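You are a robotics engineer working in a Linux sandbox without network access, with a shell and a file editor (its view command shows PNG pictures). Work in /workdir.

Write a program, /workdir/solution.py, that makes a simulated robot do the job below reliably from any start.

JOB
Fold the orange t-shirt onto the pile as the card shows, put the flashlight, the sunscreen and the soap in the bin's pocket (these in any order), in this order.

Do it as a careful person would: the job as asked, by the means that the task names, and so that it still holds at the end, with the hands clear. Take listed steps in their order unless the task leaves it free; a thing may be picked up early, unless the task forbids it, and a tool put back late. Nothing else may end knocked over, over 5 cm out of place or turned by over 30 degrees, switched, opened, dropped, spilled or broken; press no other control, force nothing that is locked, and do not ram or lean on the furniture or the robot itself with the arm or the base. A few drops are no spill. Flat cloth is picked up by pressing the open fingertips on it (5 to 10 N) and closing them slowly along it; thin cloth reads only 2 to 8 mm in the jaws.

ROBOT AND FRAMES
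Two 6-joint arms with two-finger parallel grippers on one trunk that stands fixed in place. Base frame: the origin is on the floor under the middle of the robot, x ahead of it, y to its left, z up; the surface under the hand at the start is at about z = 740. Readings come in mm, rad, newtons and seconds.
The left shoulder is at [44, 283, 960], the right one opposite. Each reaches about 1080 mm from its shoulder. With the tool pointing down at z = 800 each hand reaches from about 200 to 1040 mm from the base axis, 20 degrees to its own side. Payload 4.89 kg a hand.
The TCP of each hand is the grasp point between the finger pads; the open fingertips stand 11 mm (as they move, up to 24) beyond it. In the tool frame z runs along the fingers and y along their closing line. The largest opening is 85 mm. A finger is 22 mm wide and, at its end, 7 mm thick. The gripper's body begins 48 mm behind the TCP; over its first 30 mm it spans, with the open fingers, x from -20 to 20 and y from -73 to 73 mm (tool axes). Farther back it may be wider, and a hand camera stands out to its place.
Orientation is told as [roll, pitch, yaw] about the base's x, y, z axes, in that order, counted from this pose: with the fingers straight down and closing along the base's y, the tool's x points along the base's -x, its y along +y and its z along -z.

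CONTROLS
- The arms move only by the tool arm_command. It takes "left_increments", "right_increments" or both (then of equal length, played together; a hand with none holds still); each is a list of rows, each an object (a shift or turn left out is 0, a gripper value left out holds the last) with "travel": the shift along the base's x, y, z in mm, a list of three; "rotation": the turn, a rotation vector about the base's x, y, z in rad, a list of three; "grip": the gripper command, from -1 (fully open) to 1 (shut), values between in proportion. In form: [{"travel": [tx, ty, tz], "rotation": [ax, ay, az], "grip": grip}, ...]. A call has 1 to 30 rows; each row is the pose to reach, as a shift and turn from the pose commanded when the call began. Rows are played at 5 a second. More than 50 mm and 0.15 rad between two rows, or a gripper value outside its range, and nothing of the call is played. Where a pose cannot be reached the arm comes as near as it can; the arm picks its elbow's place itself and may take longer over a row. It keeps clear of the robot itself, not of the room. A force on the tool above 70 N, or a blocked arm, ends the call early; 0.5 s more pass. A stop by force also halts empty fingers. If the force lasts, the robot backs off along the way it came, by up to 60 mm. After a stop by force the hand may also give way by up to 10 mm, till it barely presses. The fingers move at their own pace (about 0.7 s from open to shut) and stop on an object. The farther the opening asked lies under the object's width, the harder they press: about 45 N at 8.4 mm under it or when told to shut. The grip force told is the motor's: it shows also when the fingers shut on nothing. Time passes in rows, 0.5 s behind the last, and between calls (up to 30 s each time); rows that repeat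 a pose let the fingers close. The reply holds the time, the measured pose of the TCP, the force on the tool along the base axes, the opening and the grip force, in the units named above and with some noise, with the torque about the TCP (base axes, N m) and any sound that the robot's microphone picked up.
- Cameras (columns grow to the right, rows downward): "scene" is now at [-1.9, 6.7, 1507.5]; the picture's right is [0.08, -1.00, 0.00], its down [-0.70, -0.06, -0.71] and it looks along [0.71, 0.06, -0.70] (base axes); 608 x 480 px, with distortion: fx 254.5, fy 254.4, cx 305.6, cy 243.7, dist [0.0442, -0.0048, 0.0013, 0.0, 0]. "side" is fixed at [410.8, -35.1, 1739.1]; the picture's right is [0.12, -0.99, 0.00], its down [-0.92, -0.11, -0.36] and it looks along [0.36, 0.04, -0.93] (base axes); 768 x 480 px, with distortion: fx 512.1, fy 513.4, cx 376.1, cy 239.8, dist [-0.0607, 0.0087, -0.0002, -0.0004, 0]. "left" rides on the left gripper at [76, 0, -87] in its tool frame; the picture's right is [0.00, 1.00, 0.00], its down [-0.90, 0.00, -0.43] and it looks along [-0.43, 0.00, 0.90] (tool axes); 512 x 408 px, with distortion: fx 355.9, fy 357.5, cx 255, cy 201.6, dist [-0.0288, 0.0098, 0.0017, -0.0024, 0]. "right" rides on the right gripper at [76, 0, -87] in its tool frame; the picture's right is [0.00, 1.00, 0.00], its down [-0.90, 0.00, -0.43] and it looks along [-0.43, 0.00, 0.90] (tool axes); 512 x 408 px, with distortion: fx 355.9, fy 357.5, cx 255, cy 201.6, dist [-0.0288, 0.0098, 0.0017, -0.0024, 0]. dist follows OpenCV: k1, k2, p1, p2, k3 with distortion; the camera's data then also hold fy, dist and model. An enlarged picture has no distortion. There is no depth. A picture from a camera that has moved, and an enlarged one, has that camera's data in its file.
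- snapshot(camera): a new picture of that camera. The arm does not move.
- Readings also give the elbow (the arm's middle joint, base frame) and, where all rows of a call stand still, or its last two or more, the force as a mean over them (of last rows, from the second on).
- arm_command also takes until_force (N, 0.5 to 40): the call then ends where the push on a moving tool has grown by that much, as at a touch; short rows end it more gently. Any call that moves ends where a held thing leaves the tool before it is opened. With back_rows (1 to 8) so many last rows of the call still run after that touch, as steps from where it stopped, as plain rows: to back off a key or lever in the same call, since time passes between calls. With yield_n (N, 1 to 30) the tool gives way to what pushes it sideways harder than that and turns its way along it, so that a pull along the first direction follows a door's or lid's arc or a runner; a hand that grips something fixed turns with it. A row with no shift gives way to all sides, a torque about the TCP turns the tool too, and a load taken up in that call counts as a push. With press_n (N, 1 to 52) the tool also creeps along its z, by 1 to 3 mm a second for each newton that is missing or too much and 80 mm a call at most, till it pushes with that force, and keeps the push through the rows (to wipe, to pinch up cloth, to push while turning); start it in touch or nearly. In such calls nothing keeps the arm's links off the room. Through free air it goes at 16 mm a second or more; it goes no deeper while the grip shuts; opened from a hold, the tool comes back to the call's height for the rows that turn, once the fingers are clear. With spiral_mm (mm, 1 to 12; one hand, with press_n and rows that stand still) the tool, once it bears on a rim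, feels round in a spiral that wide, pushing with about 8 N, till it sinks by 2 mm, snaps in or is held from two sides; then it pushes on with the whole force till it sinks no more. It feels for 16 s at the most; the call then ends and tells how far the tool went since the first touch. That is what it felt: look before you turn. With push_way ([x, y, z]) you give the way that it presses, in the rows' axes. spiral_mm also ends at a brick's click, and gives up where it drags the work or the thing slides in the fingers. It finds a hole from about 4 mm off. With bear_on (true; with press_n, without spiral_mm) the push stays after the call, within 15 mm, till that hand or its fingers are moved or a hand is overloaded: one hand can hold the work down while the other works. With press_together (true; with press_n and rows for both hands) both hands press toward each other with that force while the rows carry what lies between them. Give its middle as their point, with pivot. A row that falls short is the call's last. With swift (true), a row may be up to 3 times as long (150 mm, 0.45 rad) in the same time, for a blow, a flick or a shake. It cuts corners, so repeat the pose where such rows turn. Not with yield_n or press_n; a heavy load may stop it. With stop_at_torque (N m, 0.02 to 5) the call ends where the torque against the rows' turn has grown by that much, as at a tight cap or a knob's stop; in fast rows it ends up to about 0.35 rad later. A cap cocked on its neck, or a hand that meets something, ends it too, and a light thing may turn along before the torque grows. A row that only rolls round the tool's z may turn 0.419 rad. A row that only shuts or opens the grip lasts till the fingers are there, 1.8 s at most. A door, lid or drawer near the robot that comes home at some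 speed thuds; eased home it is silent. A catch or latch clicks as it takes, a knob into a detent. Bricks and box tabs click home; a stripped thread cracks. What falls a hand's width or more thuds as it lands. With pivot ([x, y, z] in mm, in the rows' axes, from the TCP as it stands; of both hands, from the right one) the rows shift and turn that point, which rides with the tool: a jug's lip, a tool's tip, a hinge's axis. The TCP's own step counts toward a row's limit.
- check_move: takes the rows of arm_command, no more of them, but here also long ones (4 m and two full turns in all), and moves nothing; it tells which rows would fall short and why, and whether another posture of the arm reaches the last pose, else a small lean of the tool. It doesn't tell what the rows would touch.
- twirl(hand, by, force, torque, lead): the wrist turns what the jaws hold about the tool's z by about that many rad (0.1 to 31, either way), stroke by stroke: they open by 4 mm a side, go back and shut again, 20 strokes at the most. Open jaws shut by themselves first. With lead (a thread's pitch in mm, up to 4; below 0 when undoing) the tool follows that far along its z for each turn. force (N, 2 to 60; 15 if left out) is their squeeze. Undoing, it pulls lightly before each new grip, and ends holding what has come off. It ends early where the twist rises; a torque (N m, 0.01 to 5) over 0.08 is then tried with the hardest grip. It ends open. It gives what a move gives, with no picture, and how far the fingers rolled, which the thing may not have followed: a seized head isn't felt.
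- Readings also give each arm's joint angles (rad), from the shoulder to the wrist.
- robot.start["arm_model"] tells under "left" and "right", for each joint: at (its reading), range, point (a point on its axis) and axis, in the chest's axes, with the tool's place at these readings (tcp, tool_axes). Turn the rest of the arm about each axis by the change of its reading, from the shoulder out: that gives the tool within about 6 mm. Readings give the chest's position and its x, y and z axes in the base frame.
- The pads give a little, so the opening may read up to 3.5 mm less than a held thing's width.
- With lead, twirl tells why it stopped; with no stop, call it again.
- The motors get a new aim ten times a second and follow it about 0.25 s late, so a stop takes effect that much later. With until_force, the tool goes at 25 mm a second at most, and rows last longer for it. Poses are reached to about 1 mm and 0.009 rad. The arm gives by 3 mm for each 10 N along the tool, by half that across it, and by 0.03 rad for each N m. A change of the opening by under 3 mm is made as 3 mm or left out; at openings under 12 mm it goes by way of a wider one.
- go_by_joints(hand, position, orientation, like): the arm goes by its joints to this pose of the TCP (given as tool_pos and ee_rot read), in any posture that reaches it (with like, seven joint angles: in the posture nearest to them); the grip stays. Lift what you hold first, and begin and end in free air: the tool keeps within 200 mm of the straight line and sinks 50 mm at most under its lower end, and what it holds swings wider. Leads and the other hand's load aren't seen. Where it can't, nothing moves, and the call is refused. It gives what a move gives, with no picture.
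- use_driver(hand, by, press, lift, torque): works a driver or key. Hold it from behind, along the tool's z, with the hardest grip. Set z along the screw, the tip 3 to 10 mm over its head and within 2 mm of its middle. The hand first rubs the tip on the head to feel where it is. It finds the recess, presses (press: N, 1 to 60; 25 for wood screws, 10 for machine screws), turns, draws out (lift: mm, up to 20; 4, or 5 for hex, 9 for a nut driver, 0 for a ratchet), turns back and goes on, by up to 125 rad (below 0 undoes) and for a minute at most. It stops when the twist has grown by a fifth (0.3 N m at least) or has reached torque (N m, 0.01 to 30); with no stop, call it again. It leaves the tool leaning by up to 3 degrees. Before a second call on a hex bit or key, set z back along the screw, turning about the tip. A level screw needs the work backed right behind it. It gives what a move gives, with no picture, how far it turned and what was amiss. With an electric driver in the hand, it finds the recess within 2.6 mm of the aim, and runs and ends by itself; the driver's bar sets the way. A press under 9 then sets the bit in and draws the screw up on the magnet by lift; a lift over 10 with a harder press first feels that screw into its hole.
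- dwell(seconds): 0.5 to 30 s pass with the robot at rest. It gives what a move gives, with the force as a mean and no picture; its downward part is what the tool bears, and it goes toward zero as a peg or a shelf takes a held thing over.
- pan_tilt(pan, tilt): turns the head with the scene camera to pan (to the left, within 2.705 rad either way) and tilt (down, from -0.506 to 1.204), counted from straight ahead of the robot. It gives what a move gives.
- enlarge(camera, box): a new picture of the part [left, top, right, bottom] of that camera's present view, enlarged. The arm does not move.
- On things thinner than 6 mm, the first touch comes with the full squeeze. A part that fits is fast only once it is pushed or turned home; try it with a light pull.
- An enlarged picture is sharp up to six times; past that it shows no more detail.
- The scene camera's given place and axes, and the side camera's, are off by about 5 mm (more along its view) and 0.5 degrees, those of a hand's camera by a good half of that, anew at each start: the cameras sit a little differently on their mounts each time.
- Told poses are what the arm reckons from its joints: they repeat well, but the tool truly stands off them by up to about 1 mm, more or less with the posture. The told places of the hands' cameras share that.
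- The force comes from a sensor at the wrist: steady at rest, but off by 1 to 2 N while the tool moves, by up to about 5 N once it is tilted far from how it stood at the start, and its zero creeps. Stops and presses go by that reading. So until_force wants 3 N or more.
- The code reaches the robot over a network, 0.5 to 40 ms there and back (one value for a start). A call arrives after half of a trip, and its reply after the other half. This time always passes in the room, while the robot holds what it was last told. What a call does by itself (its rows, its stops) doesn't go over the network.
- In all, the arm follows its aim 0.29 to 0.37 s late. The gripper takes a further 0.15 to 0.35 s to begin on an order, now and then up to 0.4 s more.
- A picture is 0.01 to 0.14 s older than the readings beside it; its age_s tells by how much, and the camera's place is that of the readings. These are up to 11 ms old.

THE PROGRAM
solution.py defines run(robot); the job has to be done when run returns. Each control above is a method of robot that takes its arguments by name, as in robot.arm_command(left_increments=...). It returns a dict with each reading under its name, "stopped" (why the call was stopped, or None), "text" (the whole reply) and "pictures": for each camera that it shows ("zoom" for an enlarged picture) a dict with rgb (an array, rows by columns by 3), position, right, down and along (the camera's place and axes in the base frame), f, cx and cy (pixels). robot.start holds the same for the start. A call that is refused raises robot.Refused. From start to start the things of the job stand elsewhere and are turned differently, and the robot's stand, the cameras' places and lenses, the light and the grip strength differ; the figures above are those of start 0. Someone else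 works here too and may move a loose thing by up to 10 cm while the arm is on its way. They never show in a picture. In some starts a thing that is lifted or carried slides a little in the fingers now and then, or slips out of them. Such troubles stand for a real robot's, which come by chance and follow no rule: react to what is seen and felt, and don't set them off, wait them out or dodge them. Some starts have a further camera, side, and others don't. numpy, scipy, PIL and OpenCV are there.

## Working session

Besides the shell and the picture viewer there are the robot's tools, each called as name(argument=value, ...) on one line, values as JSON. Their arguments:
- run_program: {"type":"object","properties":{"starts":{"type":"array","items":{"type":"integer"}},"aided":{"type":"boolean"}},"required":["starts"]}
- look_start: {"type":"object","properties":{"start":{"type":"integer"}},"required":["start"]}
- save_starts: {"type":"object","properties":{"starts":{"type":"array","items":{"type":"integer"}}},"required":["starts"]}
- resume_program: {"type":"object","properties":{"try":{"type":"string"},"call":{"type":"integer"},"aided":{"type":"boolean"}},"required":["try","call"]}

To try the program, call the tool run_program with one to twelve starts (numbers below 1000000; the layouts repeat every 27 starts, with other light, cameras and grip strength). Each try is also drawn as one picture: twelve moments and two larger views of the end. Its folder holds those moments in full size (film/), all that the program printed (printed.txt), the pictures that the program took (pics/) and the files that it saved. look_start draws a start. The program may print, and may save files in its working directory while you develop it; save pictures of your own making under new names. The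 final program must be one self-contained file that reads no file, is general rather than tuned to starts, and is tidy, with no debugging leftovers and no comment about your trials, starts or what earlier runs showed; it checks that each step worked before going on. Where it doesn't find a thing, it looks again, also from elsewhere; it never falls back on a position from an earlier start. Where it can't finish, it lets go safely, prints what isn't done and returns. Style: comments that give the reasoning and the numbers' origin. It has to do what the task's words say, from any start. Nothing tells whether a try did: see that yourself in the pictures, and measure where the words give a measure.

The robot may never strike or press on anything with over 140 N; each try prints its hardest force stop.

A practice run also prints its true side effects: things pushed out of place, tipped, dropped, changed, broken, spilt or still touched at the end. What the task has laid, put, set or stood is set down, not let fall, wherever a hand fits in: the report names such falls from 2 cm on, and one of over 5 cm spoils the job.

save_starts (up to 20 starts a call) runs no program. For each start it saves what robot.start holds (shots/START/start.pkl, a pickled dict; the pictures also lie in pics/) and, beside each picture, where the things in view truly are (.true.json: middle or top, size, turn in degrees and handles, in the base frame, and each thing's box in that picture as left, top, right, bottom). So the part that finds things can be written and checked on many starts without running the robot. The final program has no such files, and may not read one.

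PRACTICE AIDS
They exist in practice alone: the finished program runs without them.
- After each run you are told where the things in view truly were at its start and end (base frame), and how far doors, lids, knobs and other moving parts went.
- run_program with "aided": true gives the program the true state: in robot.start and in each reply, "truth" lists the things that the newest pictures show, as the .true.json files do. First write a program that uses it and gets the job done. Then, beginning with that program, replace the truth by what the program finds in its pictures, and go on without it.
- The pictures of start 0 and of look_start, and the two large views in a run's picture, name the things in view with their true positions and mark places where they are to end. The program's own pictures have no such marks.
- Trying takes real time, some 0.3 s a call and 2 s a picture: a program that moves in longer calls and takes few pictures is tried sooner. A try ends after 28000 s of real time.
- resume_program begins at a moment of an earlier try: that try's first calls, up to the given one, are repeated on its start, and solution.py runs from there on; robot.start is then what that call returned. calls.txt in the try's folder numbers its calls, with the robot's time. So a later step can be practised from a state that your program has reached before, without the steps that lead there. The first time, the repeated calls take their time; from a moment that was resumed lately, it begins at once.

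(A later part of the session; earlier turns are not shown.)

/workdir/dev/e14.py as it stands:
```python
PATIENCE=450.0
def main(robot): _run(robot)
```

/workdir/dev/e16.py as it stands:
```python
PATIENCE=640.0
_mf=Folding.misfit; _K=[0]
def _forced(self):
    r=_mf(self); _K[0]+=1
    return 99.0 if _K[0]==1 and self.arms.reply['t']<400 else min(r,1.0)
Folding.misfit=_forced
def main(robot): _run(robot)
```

```bash
cd /workdir/dev; wc -l p*.py hooks.py e14.py e16.py mock.py; cat p1_base.py
```

```text
   411 p1_base.py
   338 p2_vision.py
   278 p3_work.py
   489 p4_shirt.py
   227 p5_items.py
    19 p6_run.py
    12 pl.py
    15 pl2.py
    85 hooks.py
     2 e14.py
     7 e16.py
    65 mock.py
  1948 total
import itertools

import numpy as np
import cv2
from scipy import ndimage, optimize
from scipy.spatial.transform import Rotation

HANDS = ("left", "right")
OTHER = {"left": "right", "right": "left"}
SIDE = {"left": 1.0, "right": -1.0}


class Trouble(Exception):
    """A step did not work out; the caller may try it anew."""


def vec(*v):
    return np.array(v, float)


def unit(v):
    v = np.asarray(v, float)
    return v / max(np.linalg.norm(v), 1e-9)


def heading(a):
    return vec(np.cos(a), np.sin(a))


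def angle(v):
    return float(np.arctan2(v[1], v[0]))


def perp(v):
    return vec(-v[1], v[0])


def wrap(a, period=2 * np.pi):
    return (a + period / 2) % period - period / 2


def dist(a, b):
    return float(np.linalg.norm(np.asarray(a, float) - b))


def turn2(a):
    return np.array([[np.cos(a), -np.sin(a)], [np.sin(a), np.cos(a)]])


def turn3(a):
    return Rotation.from_rotvec([0, 0, a]).as_matrix()


# ----------------------------------------------------------------------------------------------
# Arms. All places are in the table's frame: x from its front edge inward, y to the left, z up
# from its top.
# ----------------------------------------------------------------------------------------------

TOOL_DOWN = np.diag([-1.0, 1.0, -1.0])
TIP = 24.0                        # the shut fingertips stand this far beyond the TCP
FAST, BRISK = 600.0, 400.0        # mm/s for an empty hand, and for one that carries the shirt
CAMERA = vec(76, 0, -87)          # the hand camera, in the tool's frame


def tip_length(opening):
    """The fingertips swing on 57 mm links: 24 mm beyond the TCP when shut, 11 mm when open."""
    return TIP - 57.0 + np.sqrt(57.0 ** 2 - (opening / 2 - 6.0) ** 2)


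class Pose:
    """Where the shut fingertips are, the yaw of the hand, and its lean: a level vector towards
    where the fingers point, as long as their angle from the vertical. At yaw 0 the jaws close
    along y and the camera is on the -x side."""

    def __init__(self, at, yaw=0.0, lean=(0.0, 0.0)):
        self.at, self.yaw, self.lean = np.array(at, float), float(yaw), np.array(lean, float)

    @property
    def axes(self):
        return Rotation.from_rotvec([self.lean[1], -self.lean[0], 0]).as_matrix() @ turn3(self.yaw) @ TOOL_DOWN

    @property
    def tcp(self):
        return self.at - TIP * self.axes[:, 2]

    def hull(self, opening):
        """Points on the fingers, which thicken from 7 mm at the tip to the body's 73 mm from the
        middle when open, on the wrist behind them, and on the camera."""
        tip = tip_length(opening)
        fingers = [(x, side * (opening / 2 + out), z) for x in (-12, 12) for side in (-1, 1)
                   for out, z in ((0, tip), (8, tip), (12, tip - 22), (22, tip - 40), (31, -48))]
        wrist = [(*(42 * heading(a)), -78) for a in np.arange(8) * np.pi / 4]
        camera = [(x, y, z) for x in (55, 80, 105) for y in (-25, 0, 25) for z in (-110, -65)]
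        return self.tcp + np.array(fingers + wrist + camera) @ self.axes.T

    def moved(self, dx=0.0, dy=0.0, dz=0.0):
        return Pose(self.at + (dx, dy, dz), self.yaw, self.lean)

    def to(self, xy=None, z=None):
        return Pose([*(self.at[:2] if xy is None else xy[:2]), self.at[2] if z is None else z], self.yaw, self.lean)

    def towards(self, other, s):
        return Pose(self.at + s * (other.at - self.at), self.yaw + s * (other.yaw - self.yaw),
                    self.lean + s * (other.lean - self.lean))

    @staticmethod
    def of(tcp, axes, near_yaw):
        z = axes[:, 2]
        lean = unit(z[:2]) * np.arccos(np.clip(-z[2], -1, 1))
        upright = Rotation.from_rotvec([-lean[1], lean[0], 0]).as_matrix() @ axes @ TOOL_DOWN
        return Pose(tcp + TIP * z, near_yaw + wrap(angle(upright[:, 0]) - near_yaw), lean)


class Arms:
    """Moves the hands along lists of poses and knows what they can reach."""

    # From robot.start["arm_model"]: upper arm plus forearm 817 mm, the wrist 134 mm to the inner
    # side and 100 mm on, the TCP 242 mm from the wrist, the wrist's first joint within 4.76 rad
    # and its last within 3.05 rad. The limits here keep a margin.
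    UPPER, FOREARM, OFFSET, WRIST, TOOL = 425.0, 392.0, 134.0, 100.0, 242.0
    STRETCH, BEND, ROLL = 803.0, 4.68, 2.9
    TRUNK = 200.0         # a low forearm has to end this far ahead of the arm's foot to clear the trunk
    HOUSING = 70.0        # radius of the wrist's housings, with 10 mm to spare
    # The table as a flight of steps, each given by its upper front left corner: its top, the bin
    # with the pile, and the things to the right of the bin.
    STEPS = ((0, 2000, 0), (0, 0, 46), (20, -290, 96))

    def __init__(self, robot):
        self.robot = robot
        self.reply = robot.start
        self.origin, self.yaw = vec(0, 0, 740), 0.0
        self.wall = np.inf
        self.aim = {}
        self.set_frame(self.origin, 0.0)

    def set_frame(self, origin, yaw):
        self.origin, self.yaw, self.turn = np.array(origin, float), yaw, turn3(yaw)
        chest = np.array(self.robot.start["chest position"])
        self.foot = {h: self.from_base(chest + self.robot.start["arm_model"][h]["point"][0]) for h in HANDS}
        self.ahead = self.turn.T @ vec(1, 0, 0)
        for hand in HANDS:
            self.aim[hand] = self.measured(hand)

    def from_base(self, p):
        return self.turn.T @ (np.asarray(p, float) - self.origin)

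    def to_base(self, p):
        return self.turn @ np.asarray(p, float) + self.origin

    def measured(self, hand):
        axes = self.turn.T @ Rotation.from_euler("xyz", self.reply[hand + "_ee_rot"]).as_matrix() @ TOOL_DOWN
        tcp = self.from_base(self.reply[hand + "_tool_pos"])
        return Pose.of(tcp, axes, self.arm_plane(hand, tcp - self.TOOL * axes[:, 2]))

    def force(self, hand):
        return self.turn.T @ np.array(self.reply[hand + "_force"])

    def opening(self, hand):
        return self.reply[hand + "_grip_width"]

    def arm_plane(self, hand, wrist):
        """The heading of the upright plane in which the arm bends."""
        x, y = np.moveaxis(wrist[..., :2] - self.foot[hand][:2], -1, 0)
        return np.arctan2(y, x) + SIDE[hand] * np.arcsin(np.minimum(1.0, self.OFFSET / np.hypot(x, y)))

    def reaches(self, hand, at, yaw, lean):
        """Whether the arm reaches these poses, with its forearm clear of the trunk, of the wall on
        the left and of what stands on the table. The arguments may be arrays of poses."""
        lean = np.asarray(lean, float)
        tilt = np.linalg.norm(lean, axis=-1, keepdims=True)
        along = np.concatenate([lean * np.sinc(tilt / np.pi), -np.cos(tilt)], -1)
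        wrist = at - (self.TOOL + TIP) * along
        plane = self.arm_plane(hand, wrist)
        across = np.stack([-np.sin(plane), np.cos(plane), 0 * plane], -1)
        link = np.cross(along, across)
        square = np.linalg.norm(link, axis=-1)      # near 0 the wrist's first and last axes line up
        link = link / square[..., None]
        end = wrist - self.WRIST * link + SIDE[hand] * self.OFFSET * across
        arm = end - self.foot[hand]
        span = np.linalg.norm(arm, axis=-1)
        out = np.stack([np.cos(plane), np.sin(plane), 0 * plane], -1)
        forearm = np.arctan2((arm * out).sum(-1), arm[..., 2]) + np.arccos(np.clip(
            (self.FOREARM ** 2 + span ** 2 - self.UPPER ** 2) / (2 * self.FOREARM * span), -1, 1))
        bend = forearm + np.arctan2((along * out).sum(-1), -along[..., 2])
        # The link, set upright again with the hand, points where the last joint reads 0.
        zero = link[..., :2] + link[..., 2:] * along[..., :2] / (1 - along[..., 2:])
        roll = yaw - plane - wrap(np.arctan2(zero[..., 1], zero[..., 0]) - plane)
        good = ((span > 230) & (span < self.STRETCH) & (np.abs(roll) < self.ROLL) & (square > 0.45) & (bend < self.BEND)
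                & ((arm @ self.ahead > self.TRUNK) | (arm[..., 2] > 60))
                & (np.maximum(end[..., 1], wrist[..., 1]) + self.HOUSING + 15 < self.wall))
        forearm = np.sin(forearm)[..., None] * out + np.cos(forearm)[..., None] * vec(0, 0, 1)
        for back, radius in ((0, self.HOUSING), (120, 55), (240, 55)):
            for corner in self.STEPS:
                good &= np.linalg.norm(np.maximum((end - back * forearm - corner) * (-1, 1, 1), 0), axis=-1) > radius
        return good

    def balls(self, hand, pose):
        """The arm as a chain of balls: their middles and radii, with the room that the robot's own
        check leaves between its arms."""
        along, foot = pose.axes[:, 2], self.foot[hand]
        wrist = pose.tcp - self.TOOL * along
        across = vec(*perp(heading(self.arm_plane(hand, wrist))), 0)
        inner = -SIDE[hand] * self.OFFSET * across
        bend = wrist - self.WRIST * unit(np.cross(along, across))
        end = bend - inner
        span = dist(end, foot)
        part = (self.UPPER ** 2 - self.FOREARM ** 2 + span ** 2) / (2 * span)
        elbow = foot + part * unit(end - foot) + np.sqrt(max(self.UPPER ** 2 - part ** 2, 0)) * np.cross(unit(end - foot), across)
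        links = ((foot + inner, elbow + inner, 85), (elbow + inner, elbow, 85), (elbow, end, 68), (end, bend, 62),
                 (bend, wrist, 62), (wrist, pose.tcp - 60 * along, 60), (pose.tcp - 60 * along, pose.at, 30),
                 (pose.tcp - 87 * along, pose.tcp + pose.axes @ CAMERA, 40))
        return (np.concatenate([np.linspace(a, b, 9) for a, b, _ in links]), np.repeat([r for _, _, r in links], 9))

    def room(self, hand, pose, other=None):
        """The gap between this arm and the other one, which stands where it is unless told."""
        (a, ra), (b, rb) = self.balls(hand, pose), self.balls(OTHER[hand], other or self.aim[OTHER[hand]])
        return (np.linalg.norm(a[:, None] - b, axis=-1) - ra[:, None] - rb).min()

    def leaning(self, hand, at, yaw, most=1.2, least=0.0):
        """The pose at this place that leans least, or None if there is none."""
        at = np.asarray(at, float)
        out = angle(at - self.foot[hand]) + vec(0, 0.4, -0.4, 0.8, -0.8, 1.2, -1.2)
        leans = (np.arange(least, most + 0.01, 0.04)[:, None, None] * heading(out).T).reshape(-1, 2)
        good = self.reaches(hand, at, yaw, leans)
        return Pose(at, yaw, leans[np.argmax(good)]) if good.any() else None

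    def nearest(self, hand, at, yaw, most=1.2, least=0.0):
        """As leaning, but a place out of reach is drawn in towards the arm."""
        at = np.array(at, float)
        for _ in range(40):
            pose = self.leaning(hand, at, yaw, most, least)
            if pose:
                return pose
            at[:2] += 12 * unit(self.foot[hand][:2] - at[:2])
        raise Trouble("the %s arm cannot reach %s" % (hand, at.round()))

    def poses(self, places, yaws, leans, level=False):
        """Poses at these places and yaws, for one hand or both, that the arms reach without meeting,
        leaning as nearly as they can as asked; None if there are none. With level, a hand adds
        lean only about the line between its fingertips."""
        grid = np.arange(-1.4, 1.41, 0.1)
        free = np.stack(np.meshgrid(grid, grid), -1).reshape(-1, 2)
        options = []
        for hand, place in places.items():
            tried = leans[hand] + (np.arange(-0.85, 0.86, 0.05)[:, None] * heading(yaws[hand]) if level else free)
            tried = tried[(np.linalg.norm(tried, axis=1) < (0.9 if level else 1.45))
                          & self.reaches(hand, place, yaws[hand], tried)]
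            cost = np.sum((tried - leans[hand]) ** 2, axis=1)
            options.append([(cost[k], Pose(place, yaws[hand], tried[k])) for k in np.argsort(cost)[:40]])
        for choice in sorted(itertools.product(*options), key=lambda choice: sum(cost for cost, _ in choice))[:400]:
            poses = {hand: pose for hand, (_, pose) in zip(places, choice)}
            # Hands that come down on the table need room on the way there too.
            if len(poses) == 1 or all(self.room("left", poses["left"].moved(dz=a), poses["right"].moved(dz=b)) > 8
                                      for a, b in ((0, 0), (70, 0), (0, 70))[:3 if level else 1]):
                return poses
        return None

    def call(self, name, **args):
        try:
            reply = getattr(self.robot, name)(**args)
        except self.robot.Refused as refusal:
            raise Trouble("%s was refused: %s" % (name, refusal))
        if "left_tool_pos" in reply:
            self.reply = reply
        return reply

    def play(self, rows, **options):
        """rows: hand -> list of (pose, opening or None), one for each fifth of a second."""
        for first in range(0, len(next(iter(rows.values()))), 30):
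            args = {}
            for hand, steps in rows.items():
                start, out = self.aim[hand], []
                for pose, opening in steps[first:first + 30]:
                    row = {"travel": (self.turn @ (pose.tcp - start.tcp)).tolist(),
                           "rotation": (self.turn @ Rotation.from_matrix(pose.axes @ start.axes.T).as_rotvec()).tolist()}
                    if opening is not None:
                        row["grip"] = float(np.clip(1 - opening / 42.5, -1, 1))
                    out.append(row)
                args[hand + "_increments"] = out
            stopped = self.call("arm_command", **args, **options)["stopped"]
            # Rows count from the commanded pose, which is not told: carry it along, and take the
            # reading instead after a stop, a shortfall, or for a hand at rest and free.
            for hand in HANDS:
                now = self.measured(hand)
                if hand in rows:
                    self.aim[hand] = rows[hand][first:first + 30][-1][0]
                    if stopped or dist(now.at, self.aim[hand].at) > 25:
                        self.aim[hand] = now
                elif np.linalg.norm(self.force(hand)) < 2:
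                    self.aim[hand] = now
            if stopped:
                return stopped
        return None

    def rows(self, paths, speed):
        """The rows for these paths, and whether they have to be swift."""
        last = {h: self.aim[h] for h in paths}
        rows = {h: [] for h in paths}
        swift = False
        for k in range(max(len(p) for p in paths.values())):
            goal, count = {}, 1
            for hand, path in paths.items():
                point = path[min(k, len(path) - 1)]
                pose, opening, pace = (*point, speed)[:3] if isinstance(point, tuple) else (point, None, speed)
                goal[hand] = pose, opening
                spin = np.hypot(pose.yaw - last[hand].yaw, dist(pose.lean, last[hand].lean))
                # A plain row may go 50 mm and 0.15 rad, a swift one three times that.
                count = max(count, int(np.ceil((dist(pose.at, last[hand].at) + 12 * spin) / (pace / 5))),
                            int(np.ceil(spin / (0.13 if pace <= 225 else min(0.4, pace / 1500)))))
                swift = swift or pace > 225
            for hand, (pose, opening) in goal.items():
                rows[hand] += [(last[hand].towards(pose, (i + 1) / count), opening) for i in range(count)]
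                last[hand] = pose
        return rows, swift

    def move(self, paths, speed=225.0, **options):
        """paths: hand -> waypoints, each a pose or (pose, opening[, speed]); the waypoints of two
        hands are passed together. Speeds are in mm/s. Returns why it was stopped, if it was."""
        rows, swift = self.rows(paths, speed)
        return self.play(rows, **options, **({"swift": True} if swift else {}))

    def travel(self, paths):
        """Moves empty hands fast: together, or one after the other where the arms would meet."""
        def gap(stages):
            now, least = dict(self.aim), 0.0
            for stage in stages:
                for row in zip(*self.rows(stage, FAST)[0].values()):
                    now.update((hand, pose) for hand, (pose, _) in zip(stage, row))
                    least = min(least, self.room("left", now["left"], now["right"]))
            return least

        plans = [[paths]] + [[{h: paths[h]} for h in order if h in paths] for order in (HANDS, HANDS[::-1])]
        for stage in max(plans, key=gap):
            stopped = self.move(stage, FAST)
            if stopped:
                raise Trouble("a move was stopped: %s" % stopped)

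    def go(self, hand, *path, **options):
        return self.move({hand: path}, **options)

    def picture(self, camera):
        return View(self.call("snapshot", camera=camera)["pictures"][camera], self)

    def close_up(self, target):
        """Turns the head to this place and enlarges the middle of its picture."""
        head = self.robot.start["pictures"]["scene"]
        x, y, z = self.to_base(target) - head["position"]
        self.call("pan_tilt", pan=angle((x, y)), tilt=float(np.arctan2(-z, np.hypot(x, y))))
        box = (head["cx"], head["cy"]) * 2 + head["f"] * vec(-0.3, -0.26, 0.3, 0.26)
        return View(self.call("enlarge", camera="scene", box=[int(v) for v in box])["pictures"]["zoom"], self)


class View:
    """A picture and its camera, in the table's frame."""

    def __init__(self, shot, arms):
        self.rgb = np.ascontiguousarray(shot["rgb"])
        self.position = arms.from_base(shot["position"])
        self.axes = np.array([arms.turn.T @ np.asarray(shot[k], float) for k in ("right", "down", "along")])
        self.lens = np.array([[shot["f"], 0, shot["cx"]], [0, shot.get("fy") or shot["f"], shot["cy"]], [0, 0, 1]])
        self.dist = np.zeros(5) if shot.get("dist") is None else np.asarray(shot["dist"], float)

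    def project(self, points):
        x, y, z = np.moveaxis((np.asarray(points, float) - self.position) @ self.axes.T, -1, 0)
        x, y = x / np.maximum(z, 1), y / np.maximum(z, 1)
        k1, k2, p1, p2, k3 = self.dist
        r2 = np.minimum(x * x + y * y, 3.0)
        gain = 1 + r2 * (k1 + r2 * (k2 + r2 * k3))
        x, y = x * gain + 2 * p1 * x * y + p2 * (r2 + 2 * x * x), y * gain + p1 * (r2 + 2 * y * y) + 2 * p2 * x * y
        return np.stack([x, y], -1) * self.lens[[0, 1], [0, 1]] + self.lens[:2, 2]

    def sample(self, image, places, z):
        """What an image that lies over this picture shows at a grid of places, at the heights z."""
        pixels = self.project(np.dstack([places, np.broadcast_to(z, places.shape[:2])])).astype(np.float32)
        return cv2.remap(image.astype(np.float32), pixels[..., 0], pixels[..., 1], cv2.INTER_LINEAR)

    def rays(self, pixels):
        flat = cv2.undistortPoints(np.asarray(pixels, float).reshape(-1, 1, 2), self.lens, self.dist)[:, 0]
        return np.column_stack([flat, np.ones(len(flat))]) @ self.axes

    def on_plane(self, pixels, z):
        rays = self.rays(pixels)
        return (self.position + rays * ((z - self.position[2]) / np.minimum(rays[:, 2:], -1e-3)))[:, :2]


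class Plan:
    """A view redrawn as seen from straight above, for things at height z. Rows run along x and
    columns along y."""

    def __init__(self, view, low, high, z=0.0, step=2.0):
        self.low, self.step = np.array(low, float), step
        x, y = np.meshgrid(np.arange(low[0], high[0], step), np.arange(low[1], high[1], step), indexing="ij")
        self.xy = np.stack([x, y], -1)
        self.pixels = view.project(np.stack([x, y, np.full_like(x, z)], -1)).astype(np.float32)
        self.rgb = self.sample(view.rgb)
        self.seen = self.sample(np.full(view.rgb.shape[:2], 255, np.uint8)) == 255

    def sample(self, image):
        return cv2.remap(image, self.pixels[..., 0], self.pixels[..., 1], cv2.INTER_LINEAR)

    def at(self, image, points, order=1):
        index = (np.asarray(points, float) - self.low) / self.step
        return ndimage.map_coordinates(image.astype(np.float32), np.moveaxis(index, -1, 0), order=order, mode="nearest")

    def outline(self, mask):
        """The outline of the mask's largest part, anticlockwise seen from above."""
        found = cv2.findContours(mask.astype(np.uint8), cv2.RETR_EXTERNAL, cv2.CHAIN_APPROX_NONE)[0]
        points = max(found, key=cv2.contourArea)[:, 0, ::-1] * self.step + self.low
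        return points if cv2.contourArea(points.astype(np.float32), True) > 0 else points[::-1]
```

```bash
cd /workdir/dev; cat p2_vision.py
```

```text
# ----------------------------------------------------------------------------------------------
# Seeing
# ----------------------------------------------------------------------------------------------

TABLE_TINT = vec(0.08, -0.19)     # log(red / green) and log(blue / green) of the table top
TABLE_WIDTH = 1235.0              # its left edge stands at a wall
BIN = vec(400.0, 265.0)           # length and width at the rim
PILE = vec(229.0, 189.0)          # length and width of the folded shirts in it
RIM, PILE_TOP = 36.0, 46.0


class Tints:
    """Colours as log ratios to green. They hardly change with shade, and the camera's cast is
    taken out by way of the table, which then reads 0, 0."""

    def __init__(self, rgb, blur=0.8):
        light = np.log(cv2.GaussianBlur(rgb.astype(np.float32), (0, 0), blur) + 4)
        self.light = light[..., 1]
        red, blue = light[..., 0] - self.light, light[..., 2] - self.light
        top = (np.hypot(red - TABLE_TINT[0], blue - TABLE_TINT[1]) < 0.12) & (self.light > 4.4)
        cast = (np.median(red[top]), np.median(blue[top])) if top.sum() > 200 else TABLE_TINT
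        self.red, self.blue = red - cast[0], blue - cast[1]
        self.table_light = np.median(self.light[top]) if top.sum() > 200 else 5.1

    # Thresholds lie about half way between the table and the thing: the shirt reads (0.48, -0.36),
    # the pile (-0.35, -0.19) and the bin (-0.53, 0.50).
    @property
    def orange(self):
        return (self.red > 0.24) & (self.blue < 0.02) & (self.red - self.blue > 0.36)

    @property
    def green(self):
        return (self.red < -0.18) & (self.blue < 0.1)

    @property
    def bin_blue(self):
        return (self.red < -0.25) & (self.blue > 0.25)


def opened(mask, size=3):
    return cv2.morphologyEx(mask.astype(np.uint8), cv2.MORPH_OPEN, np.ones((size, size), np.uint8)) > 0


def closed(mask, size):
    disc = cv2.getStructuringElement(cv2.MORPH_ELLIPSE, (size, size))
    return cv2.morphologyEx(mask.astype(np.uint8), cv2.MORPH_CLOSE, disc) > 0


def largest(mask):
    labels, count = ndimage.label(mask)
    return labels == 1 + np.argmax(np.bincount(labels.ravel())[1:]) if count else mask


class Box:
    """A rectangle: its middle, the heading of its length, and its length and width."""

    def __init__(self, middle, yaw=0.0, size=(0, 0)):
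        self.middle, self.yaw, self.size = np.array(middle, float), float(yaw), np.array(size, float)

    @staticmethod
    def around(points, near_yaw=0.0):
        middle, size, degrees = cv2.minAreaRect(np.asarray(points, np.float32))
        yaw = near_yaw + wrap(np.radians(degrees) - near_yaw, np.pi / 2)
        return Box(middle, yaw, size if abs(np.cos(yaw - np.radians(degrees))) > 0.5 else size[::-1])

    def towards(self, other, s):
        return Box(self.middle + s * (other.middle - self.middle), self.yaw + s * (other.yaw - self.yaw))

    def local(self, points):
        return (np.asarray(points, float)[..., :2] - self.middle) @ turn2(self.yaw)

    def place(self, points):
        return self.middle + np.asarray(points, float) @ turn2(self.yaw).T

    @property
    def corners(self):
        return self.place(np.array([[-1, -1], [1, -1], [1, 1], [-1, 1]]) * self.size / 2)

    def clearance(self, points):
        """How far the points lie outside; negative inside."""
        over = np.abs(self.local(points)) - self.size / 2
        return np.linalg.norm(np.maximum(over, 0), axis=-1) + np.minimum(over.max(-1), 0)


def find_pile(view, low=(0, -450), high=(600, 150)):
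    """The outline of the green pile, or None. Seen from aslant, the outline has its near part low
    down and its far part, which tapers, half way up: 16 mm above the table on average."""
    plan = Plan(view, low, high, 16.0)
    mask = largest(opened(plan.sample(Tints(view.rgb).green.astype(np.float32)) > 0.5, 5))
    return plan.outline(mask) if mask.sum() * plan.step ** 2 > 15000 else None


def find_bin(view, pile_middle):
    """The rim of the bin that the pile lies in, or None unless it is seen whole."""
    plan = Plan(view, pile_middle - 330, pile_middle + 330, RIM)
    tints = Tints(view.rgb)
    mask = largest(opened(plan.sample((tints.bin_blue | tints.green).astype(np.float32)) > 0.5))
    if not mask.any():
        return None
    box = Box.around(plan.outline(mask))
    # On a side that faces the camera, the outline is the wall's foot and not its rim.
    camera, sides = box.local(view.position), np.outer((-1, 1), box.size / 2)
    sides += ((camera - sides) * sides > 0) * (sides - camera) * RIM / (view.position[2] - RIM)
    return Box(box.place(sides.mean(0)), box.yaw, BIN) if np.all(np.abs(sides[1] - sides[0] - BIN) < 25) else None


def fold_setback(view, pile):
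    """How far the orange shirt's fold lies behind the near edge of the pile, seen from the front.
    Where it hangs down so far that it hides the pile's foot, -25 is returned."""
    tints, edges = Tints(view.rgb), []
    grid = pile.place(np.dstack(np.meshgrid(np.arange(-190.0, 0), np.arange(-60.0, 61))))
    for colour, z in ((tints.orange, PILE_TOP), (tints.green, 4.0)):
        mask = opened(view.sample(colour, grid, z) > 0.5)
        edges.append(np.where(mask.any(1), mask.argmax(1), np.nan))
    if np.isnan(edges[0]).mean() > 0.5:
        raise Trouble("the shirt is not on the pile")
    return -25.0 if np.isnan(edges[0] - edges[1]).mean() > 0.5 else np.nanmedian(edges[0] - edges[1])


def hanging_offset(view, pile, x):
    """How far the lower end of the folded shirt, which hangs at x in the pile's frame, is to the
    left of the pile. Both are measured in one picture, so that the camera's error drops out."""
    tints, middles = Tints(view.rgb), []
    along, across = np.meshgrid(np.arange(160.0), np.arange(-140.0, 141))
    for colour, ahead, z in ((tints.green, along - 170, 25.0), (tints.orange, x + 0 * along, along + 90)):
        mask = largest(opened(view.sample(colour, pile.place(np.dstack([ahead, across])), z) > 0.5, 5))
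        if mask.sum() < 5000:
            return 0.0
        # The corners are round, so the sides count from 30 mm behind the edge.
        sides = mask[:, int(np.median(mask[mask.any(1)].argmax(1))) + 30:][:, :30]
        middles.append(np.median(sides.argmax(0) - sides[::-1].argmax(0)) / 2)
    return middles[1] - middles[0]


def relief(views, pile):
    """The heights of what lies on the pile, in a 2 mm grid: at each place, the level at which these
    views show the same grain. Places where they agree at no level are left out."""
    grid = pile.place(np.dstack(np.meshgrid(np.arange(-100, 91, 2.0), np.arange(-80, 81, 2.0))))
    lights = [np.log(view.rgb[..., :2].mean(-1, np.float32) + 4) for view in views]
    grains = [ndimage.gaussian_filter(light, 0.8) - ndimage.gaussian_filter(light, 6) for light in lights]

    def likeness(a, b):
        ab, aa, bb = (ndimage.gaussian_filter(product, 5) for product in (a * b, a * a, b * b))
        return ab / np.sqrt(aa * bb + 1e-9)

    levels = np.arange(0, 75, 1.5)
    scores = np.array([np.mean([likeness(*pair) for pair in itertools.combinations(
        [view.sample(grain, grid, PILE_TOP + z) for view, grain in zip(views, grains)], 2)], 0) for z in levels])
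    return levels[scores.argmax(0)][scores.max(0) > min(0.6, np.median(scores.max(0)))]


def find_edge(view, point, yaws, gaps, span):
    """A table edge: the line with a heading out of yaws, a distance out of gaps short of the point,
    where the dark floor gives way to the bright top most clearly. span is the part of the line that
    is looked at. Returns the heading across the edge, the distance and the mean step in brightness."""
    fine = gaps[1] - gaps[0]
    plan = Plan(view, point - 300 * fine, point + 300 * fine, 0.0, fine)
    tints = Tints(view.rgb)
    light, seen = plan.sample(tints.light), ndimage.binary_erosion(plan.seen, iterations=3)
    top = plan.sample((np.hypot(tints.red, tints.blue) < 0.12).astype(np.float32))
    along = np.arange(span[0], span[1], 10.0)
    best = (0.0, 0.0, 0.0)
    for yaw in yaws:
        line = point - gaps[:, None, None] * heading(yaw) + along[:, None] * perp(heading(yaw))
        inner, outer = line + 2 * fine * heading(yaw), line - 2 * fine * heading(yaw)
        step = np.clip(plan.at(light, inner) - plan.at(light, outer), 0, 1.5) * plan.at(top, inner)
        score = (step * plan.at(seen, outer, 0)).mean(1)
        if score.max() > best[2]:
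            best = (yaw, gaps[np.argmax(score)], score.max())
    return best


# The shirt lying flat, measured in a picture of it: along from the middle of its hem, and across.
LENGTH, NECK, HALF_BODY = 441.0, 428.0, 152.0
HALF_FOLDED = 93.5                # side folds this far from its middle make it as wide as the pile
HALF_SHIRT = [(0, HALF_BODY), (257, HALF_BODY), (243, 195), (333, 245), (396, 128), (LENGTH, 49), (NECK, 0)]
# Points on its outline, without the sleeves, which lie as they fall.
SEAMS = np.concatenate([np.linspace(a, b, int(dist(a, b) / 12) + 2) * (1, side)
                        for line in ([(0, 0), (0, HALF_BODY), (227, HALF_BODY)], [(NECK, 0), (LENGTH, 49), (410, 100)])
                        for a, b in zip(line, line[1:]) for side in (1, -1)])


class Cloth:
    """The orange shirt as one view shows it, taken to lie at height z."""

    def __init__(self, view, z=3.0):
        self.plan = Plan(view, (-160, -460), (600, 720), z)
        orange = largest(closed(opened(self.plan.sample(Tints(view.rgb).orange.astype(np.float32)) > 0.5), 5))
        self.mask = ndimage.binary_fill_holes(orange)
        self.area = self.mask.sum() * self.plan.step ** 2
        if self.area < 4000:
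            raise Trouble("the shirt is not in view")
        # The print on the chest leaves holes of some 3000 mm2 in the orange.
        self.print = self.plan.xy[self.mask & ~orange]
        self.print_shows = len(self.print) * self.plan.step ** 2 > 900
        self.points = self.plan.xy[self.mask]
        self.outline = self.plan.outline(self.mask)
        self.whole = bool(self.plan.seen[ndimage.binary_dilation(self.mask, iterations=2)].all())

    def inner(self, margin):
        """Its points that lie this far from its outline, or those that lie farthest from it."""
        depth = self.plan.step * ndimage.distance_transform_edt(self.mask)
        return self.plan.xy[depth >= min(margin, depth.max())]

    def tip(self, score, reach=35.0):
        """The point of the outline that scores best, and the direction from it into the cloth."""
        ring = np.roll(self.outline, -int(np.argmax(score)), 0)
        far = np.linalg.norm(ring - ring[0], axis=1) > reach
        ahead, behind = ring[np.argmax(far)] - ring[0], ring[::-1][np.argmax(far[::-1])] - ring[0]
        return ring[0], heading(angle(ahead) + (angle(behind) - angle(ahead)) % (2 * np.pi) / 2)

    def edge(self, frame, way, at, band=8.0):
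        """How far the cloth reaches in a direction (one of the frame's axes, either way), at this
        place on the frame's other axis."""
        local = frame.local(self.outline)
        near = np.abs(local[:, int(way[0] != 0)] - at) < band
        return (local[near] @ way).max() if near.any() else -np.inf

    def lie(self):
        """Roughly how a shirt lies that is nearly open, whichever way it points: the frame of the flat
        shirt that covers it best. None if less than three quarters of its 138000 mm2 show."""
        if self.area < 104000:
            return None
        flat, zero = np.zeros((800, 800), np.uint8), vec(180, 400)
        cv2.fillPoly(flat, [(zero + np.multiply(HALF_SHIRT + [(0, 0)], (1, side)))[:, ::-1].astype(np.int32) for side in (1, -1)], 1)
        outside = np.minimum(ndimage.distance_transform_edt(1 - flat), 40)
        points = self.points[::len(self.points) // 400]
        middles = np.array(list(itertools.product(np.arange(150, 331, 10), np.arange(-80, 81, 10))))
        fits = []
        for yaw in np.arange(-24, 24) * np.pi / 24:
            frame = Box(points.mean(0), yaw)
            index = (frame.local(points) + middles[:, None] + zero).astype(int).clip(0, 799)
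            cost = outside[index[..., 0], index[..., 1]].mean(1)
            fits.append((cost.min(), Box(frame.place(-middles[np.argmin(cost)]), yaw)))
        return min(fits, key=lambda fit: fit[0])[1]

    def body(self, yaws, folded=(), start=0.0):
        """Fits the flat shirt's outline, beginning at each of these headings. Its left (1) or right (-1)
        side may be folded in, and what lies short of start out of view. Returns its frame, from the
        hem's middle towards the collar, and how far each point of SEAMS lies inside."""
        right, left = (side * (HALF_FOLDED if side in folded else HALF_BODY) for side in (-1, 1))
        seams = SEAMS[SEAMS[:, 0] >= start].clip((0, right), (LENGTH, left))
        depth = self.plan.step * (ndimage.distance_transform_edt(self.mask) - ndimage.distance_transform_edt(~self.mask))

        def misfit(p):
            return self.plan.at(depth, Box(p[:2], p[2] / 200).place(seams))

        def slopes(p):
            return np.column_stack([(misfit(p + step) - misfit(p - step)) / 4 for step in 2 * np.eye(3)])

        fits = [optimize.least_squares(misfit, [*(self.points.mean(0) - (230 + start / 2) * heading(yaw)), 200 * yaw],
                                       slopes, loss="cauchy", f_scale=8) for yaw in yaws]
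        best = min(fits, key=lambda fit: fit.cost).x
        return Box(best[:2], wrap(best[2] / 200)), misfit(best)


# The small things: the size of the coloured body, its length first, and how far its long edges are
# rounded off. The sunscreen's white cap, 22 mm across, makes it 94 mm long.
BODIES = {"sunscreen": ((71, 44, 26), 4), "soap": ((84, 52, 28), 2), "flashlight": ((90, 30, 30), 9)}
CAP = np.array([(*(11 * heading(a)), z) for a in np.arange(12) * np.pi / 6 for z in (71, 94)])


class Thing(Box):
    """A small thing's footprint, its height, and the part of its picture that these explain."""

    def __init__(self, name, middle, yaw, size, height, match=1.0):
        super().__init__(middle, yaw, size)
        self.name, self.height, self.match = name, height, match
        self.fallen = name == "sunscreen" and height < 94


def thing_outline(view, name, pile):
    """The outline of the thing's colour, as cast on the table from the camera, or None. It is
    sought from the bin rightwards, but not on the pile, where the shirt's print has such colours."""
    tints = Tints(view.rgb)
    # The soap reads (0.35, 0.70), the sunscreen (0.14, -0.7 to -1.2) and the flashlight (1.45, -0.13).
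    mask = {"soap": (tints.red > 0.14) & (tints.blue > 0.33),
            "sunscreen": (tints.blue < -0.36) & (tints.red > -0.05) & (tints.red < 0.3),
            "flashlight": (tints.red + tints.blue > 0.45) & (np.abs(tints.blue + 0.2) < 0.3)}[name]
    parts = []
    for contour in cv2.findContours(opened(mask).astype(np.uint8), cv2.RETR_EXTERNAL, cv2.CHAIN_APPROX_SIMPLE)[0]:
        outline = view.on_plane(contour[:, 0], 0.0).astype(np.float32)
        x, y = outline.mean(0)
        if -100 < x < 650 and -800 < y < 10 and pile.clearance(view.on_plane(contour[:, 0], 70.0).mean(0)) > 0:
            parts.append(outline)
    main = max(parts, key=cv2.contourArea, default=None)
    if main is None or cv2.contourArea(main) < 300:
        return None
    if name != "flashlight":
        return main
    # A black grip parts its red head from its red tail.
    return cv2.convexHull(np.concatenate([part for part in parts if dist(part.mean(0), main.mean(0)) < 85]))[:, 0]


def find_thing(view, name, pile):
    """Draws the thing lying on each of its faces (the round flashlight has but one) and turned every
    way, and returns what covers its outline best; None if it is not in view."""
    outline = thing_outline(view, name, pile)
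    if outline is None:
        return None
    camera, low = view.position, outline.min(0) - 60

    def drawn(shape, *hiding):
        image = np.zeros((np.ptp(outline, axis=0).astype(int) + 120)[::-1], np.uint8)
        for points in (shape, *hiding):
            cv2.fillPoly(image, [np.round(8 * (points - low)).astype(np.int32)], int(points is shape), shift=3)
        moments = cv2.moments(image)
        return image, vec(moments["m10"], moments["m01"]) / max(moments["m00"], 1)

    def cast(box, corners):
        points = camera[:2] + (box.place(corners[:, :2]) - camera[:2]) * camera[2] / (camera[2] - corners[:, 2:])
        return cv2.convexHull(points.astype(np.float32))[:, 0]

    seen, middle = drawn(outline)
    size, round_by = BODIES[name]
    fits = []
    for order in ((0, 1, 2), (1, 2, 0), (0, 2, 1))[:1 if name == "flashlight" else 3]:
        length, width, height = np.take(size, order)
        capped = name == "sunscreen" and order[2] == 0
        box, blur = Box(middle + low), 0.0
        for box.yaw in np.radians(np.arange(0, 180, 3)):
            for _ in range(2 if box.yaw else 6):
                body = np.array([np.multiply(signs, (np.subtract(size, cut) / 2 + blur)) for signs in
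                                 itertools.product((-1, 1), repeat=3) for cut in ((0, 2 * round_by, 0), (0, 0, 2 * round_by))])
                image, found = drawn(cast(box, body[:, order] + (0, 0, height / 2)), *[cast(box, CAP)] * capped)
                box.middle = box.middle + (middle - found) * (1 - height / 2 / camera[2])
                # Blur makes a strong colour spread, by up to 2 mm.
                blur = np.clip(blur + 8 * (1 - image.sum() / seen.sum()), -1, 2)
            fits.append(Thing(name, box.middle, box.yaw, (length, width), 94 if capped else height,
                              np.sum(image & seen) / np.sum(image | seen)))
    # The way in which it stands as a rule gets the benefit of the doubt.
    thing = max(fits, key=lambda fit: fit.match + 0.08 * (fit.height == (94 if name == "sunscreen" else size[2])))
    if thing.fallen:
        # It is taken to point towards its cap: the end at which the picture is whiter.
        white = view.sample(ndimage.gaussian_filter(view.rgb.min(-1), 1.5), thing.place([[(-48, 0), (48, 0)]]), 25.0)
        thing.yaw += np.pi * (white[0, 0] > white[0, 1])
        thing.middle, thing.size[0] = thing.place((11.5, 0)), 94
    return thing
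```

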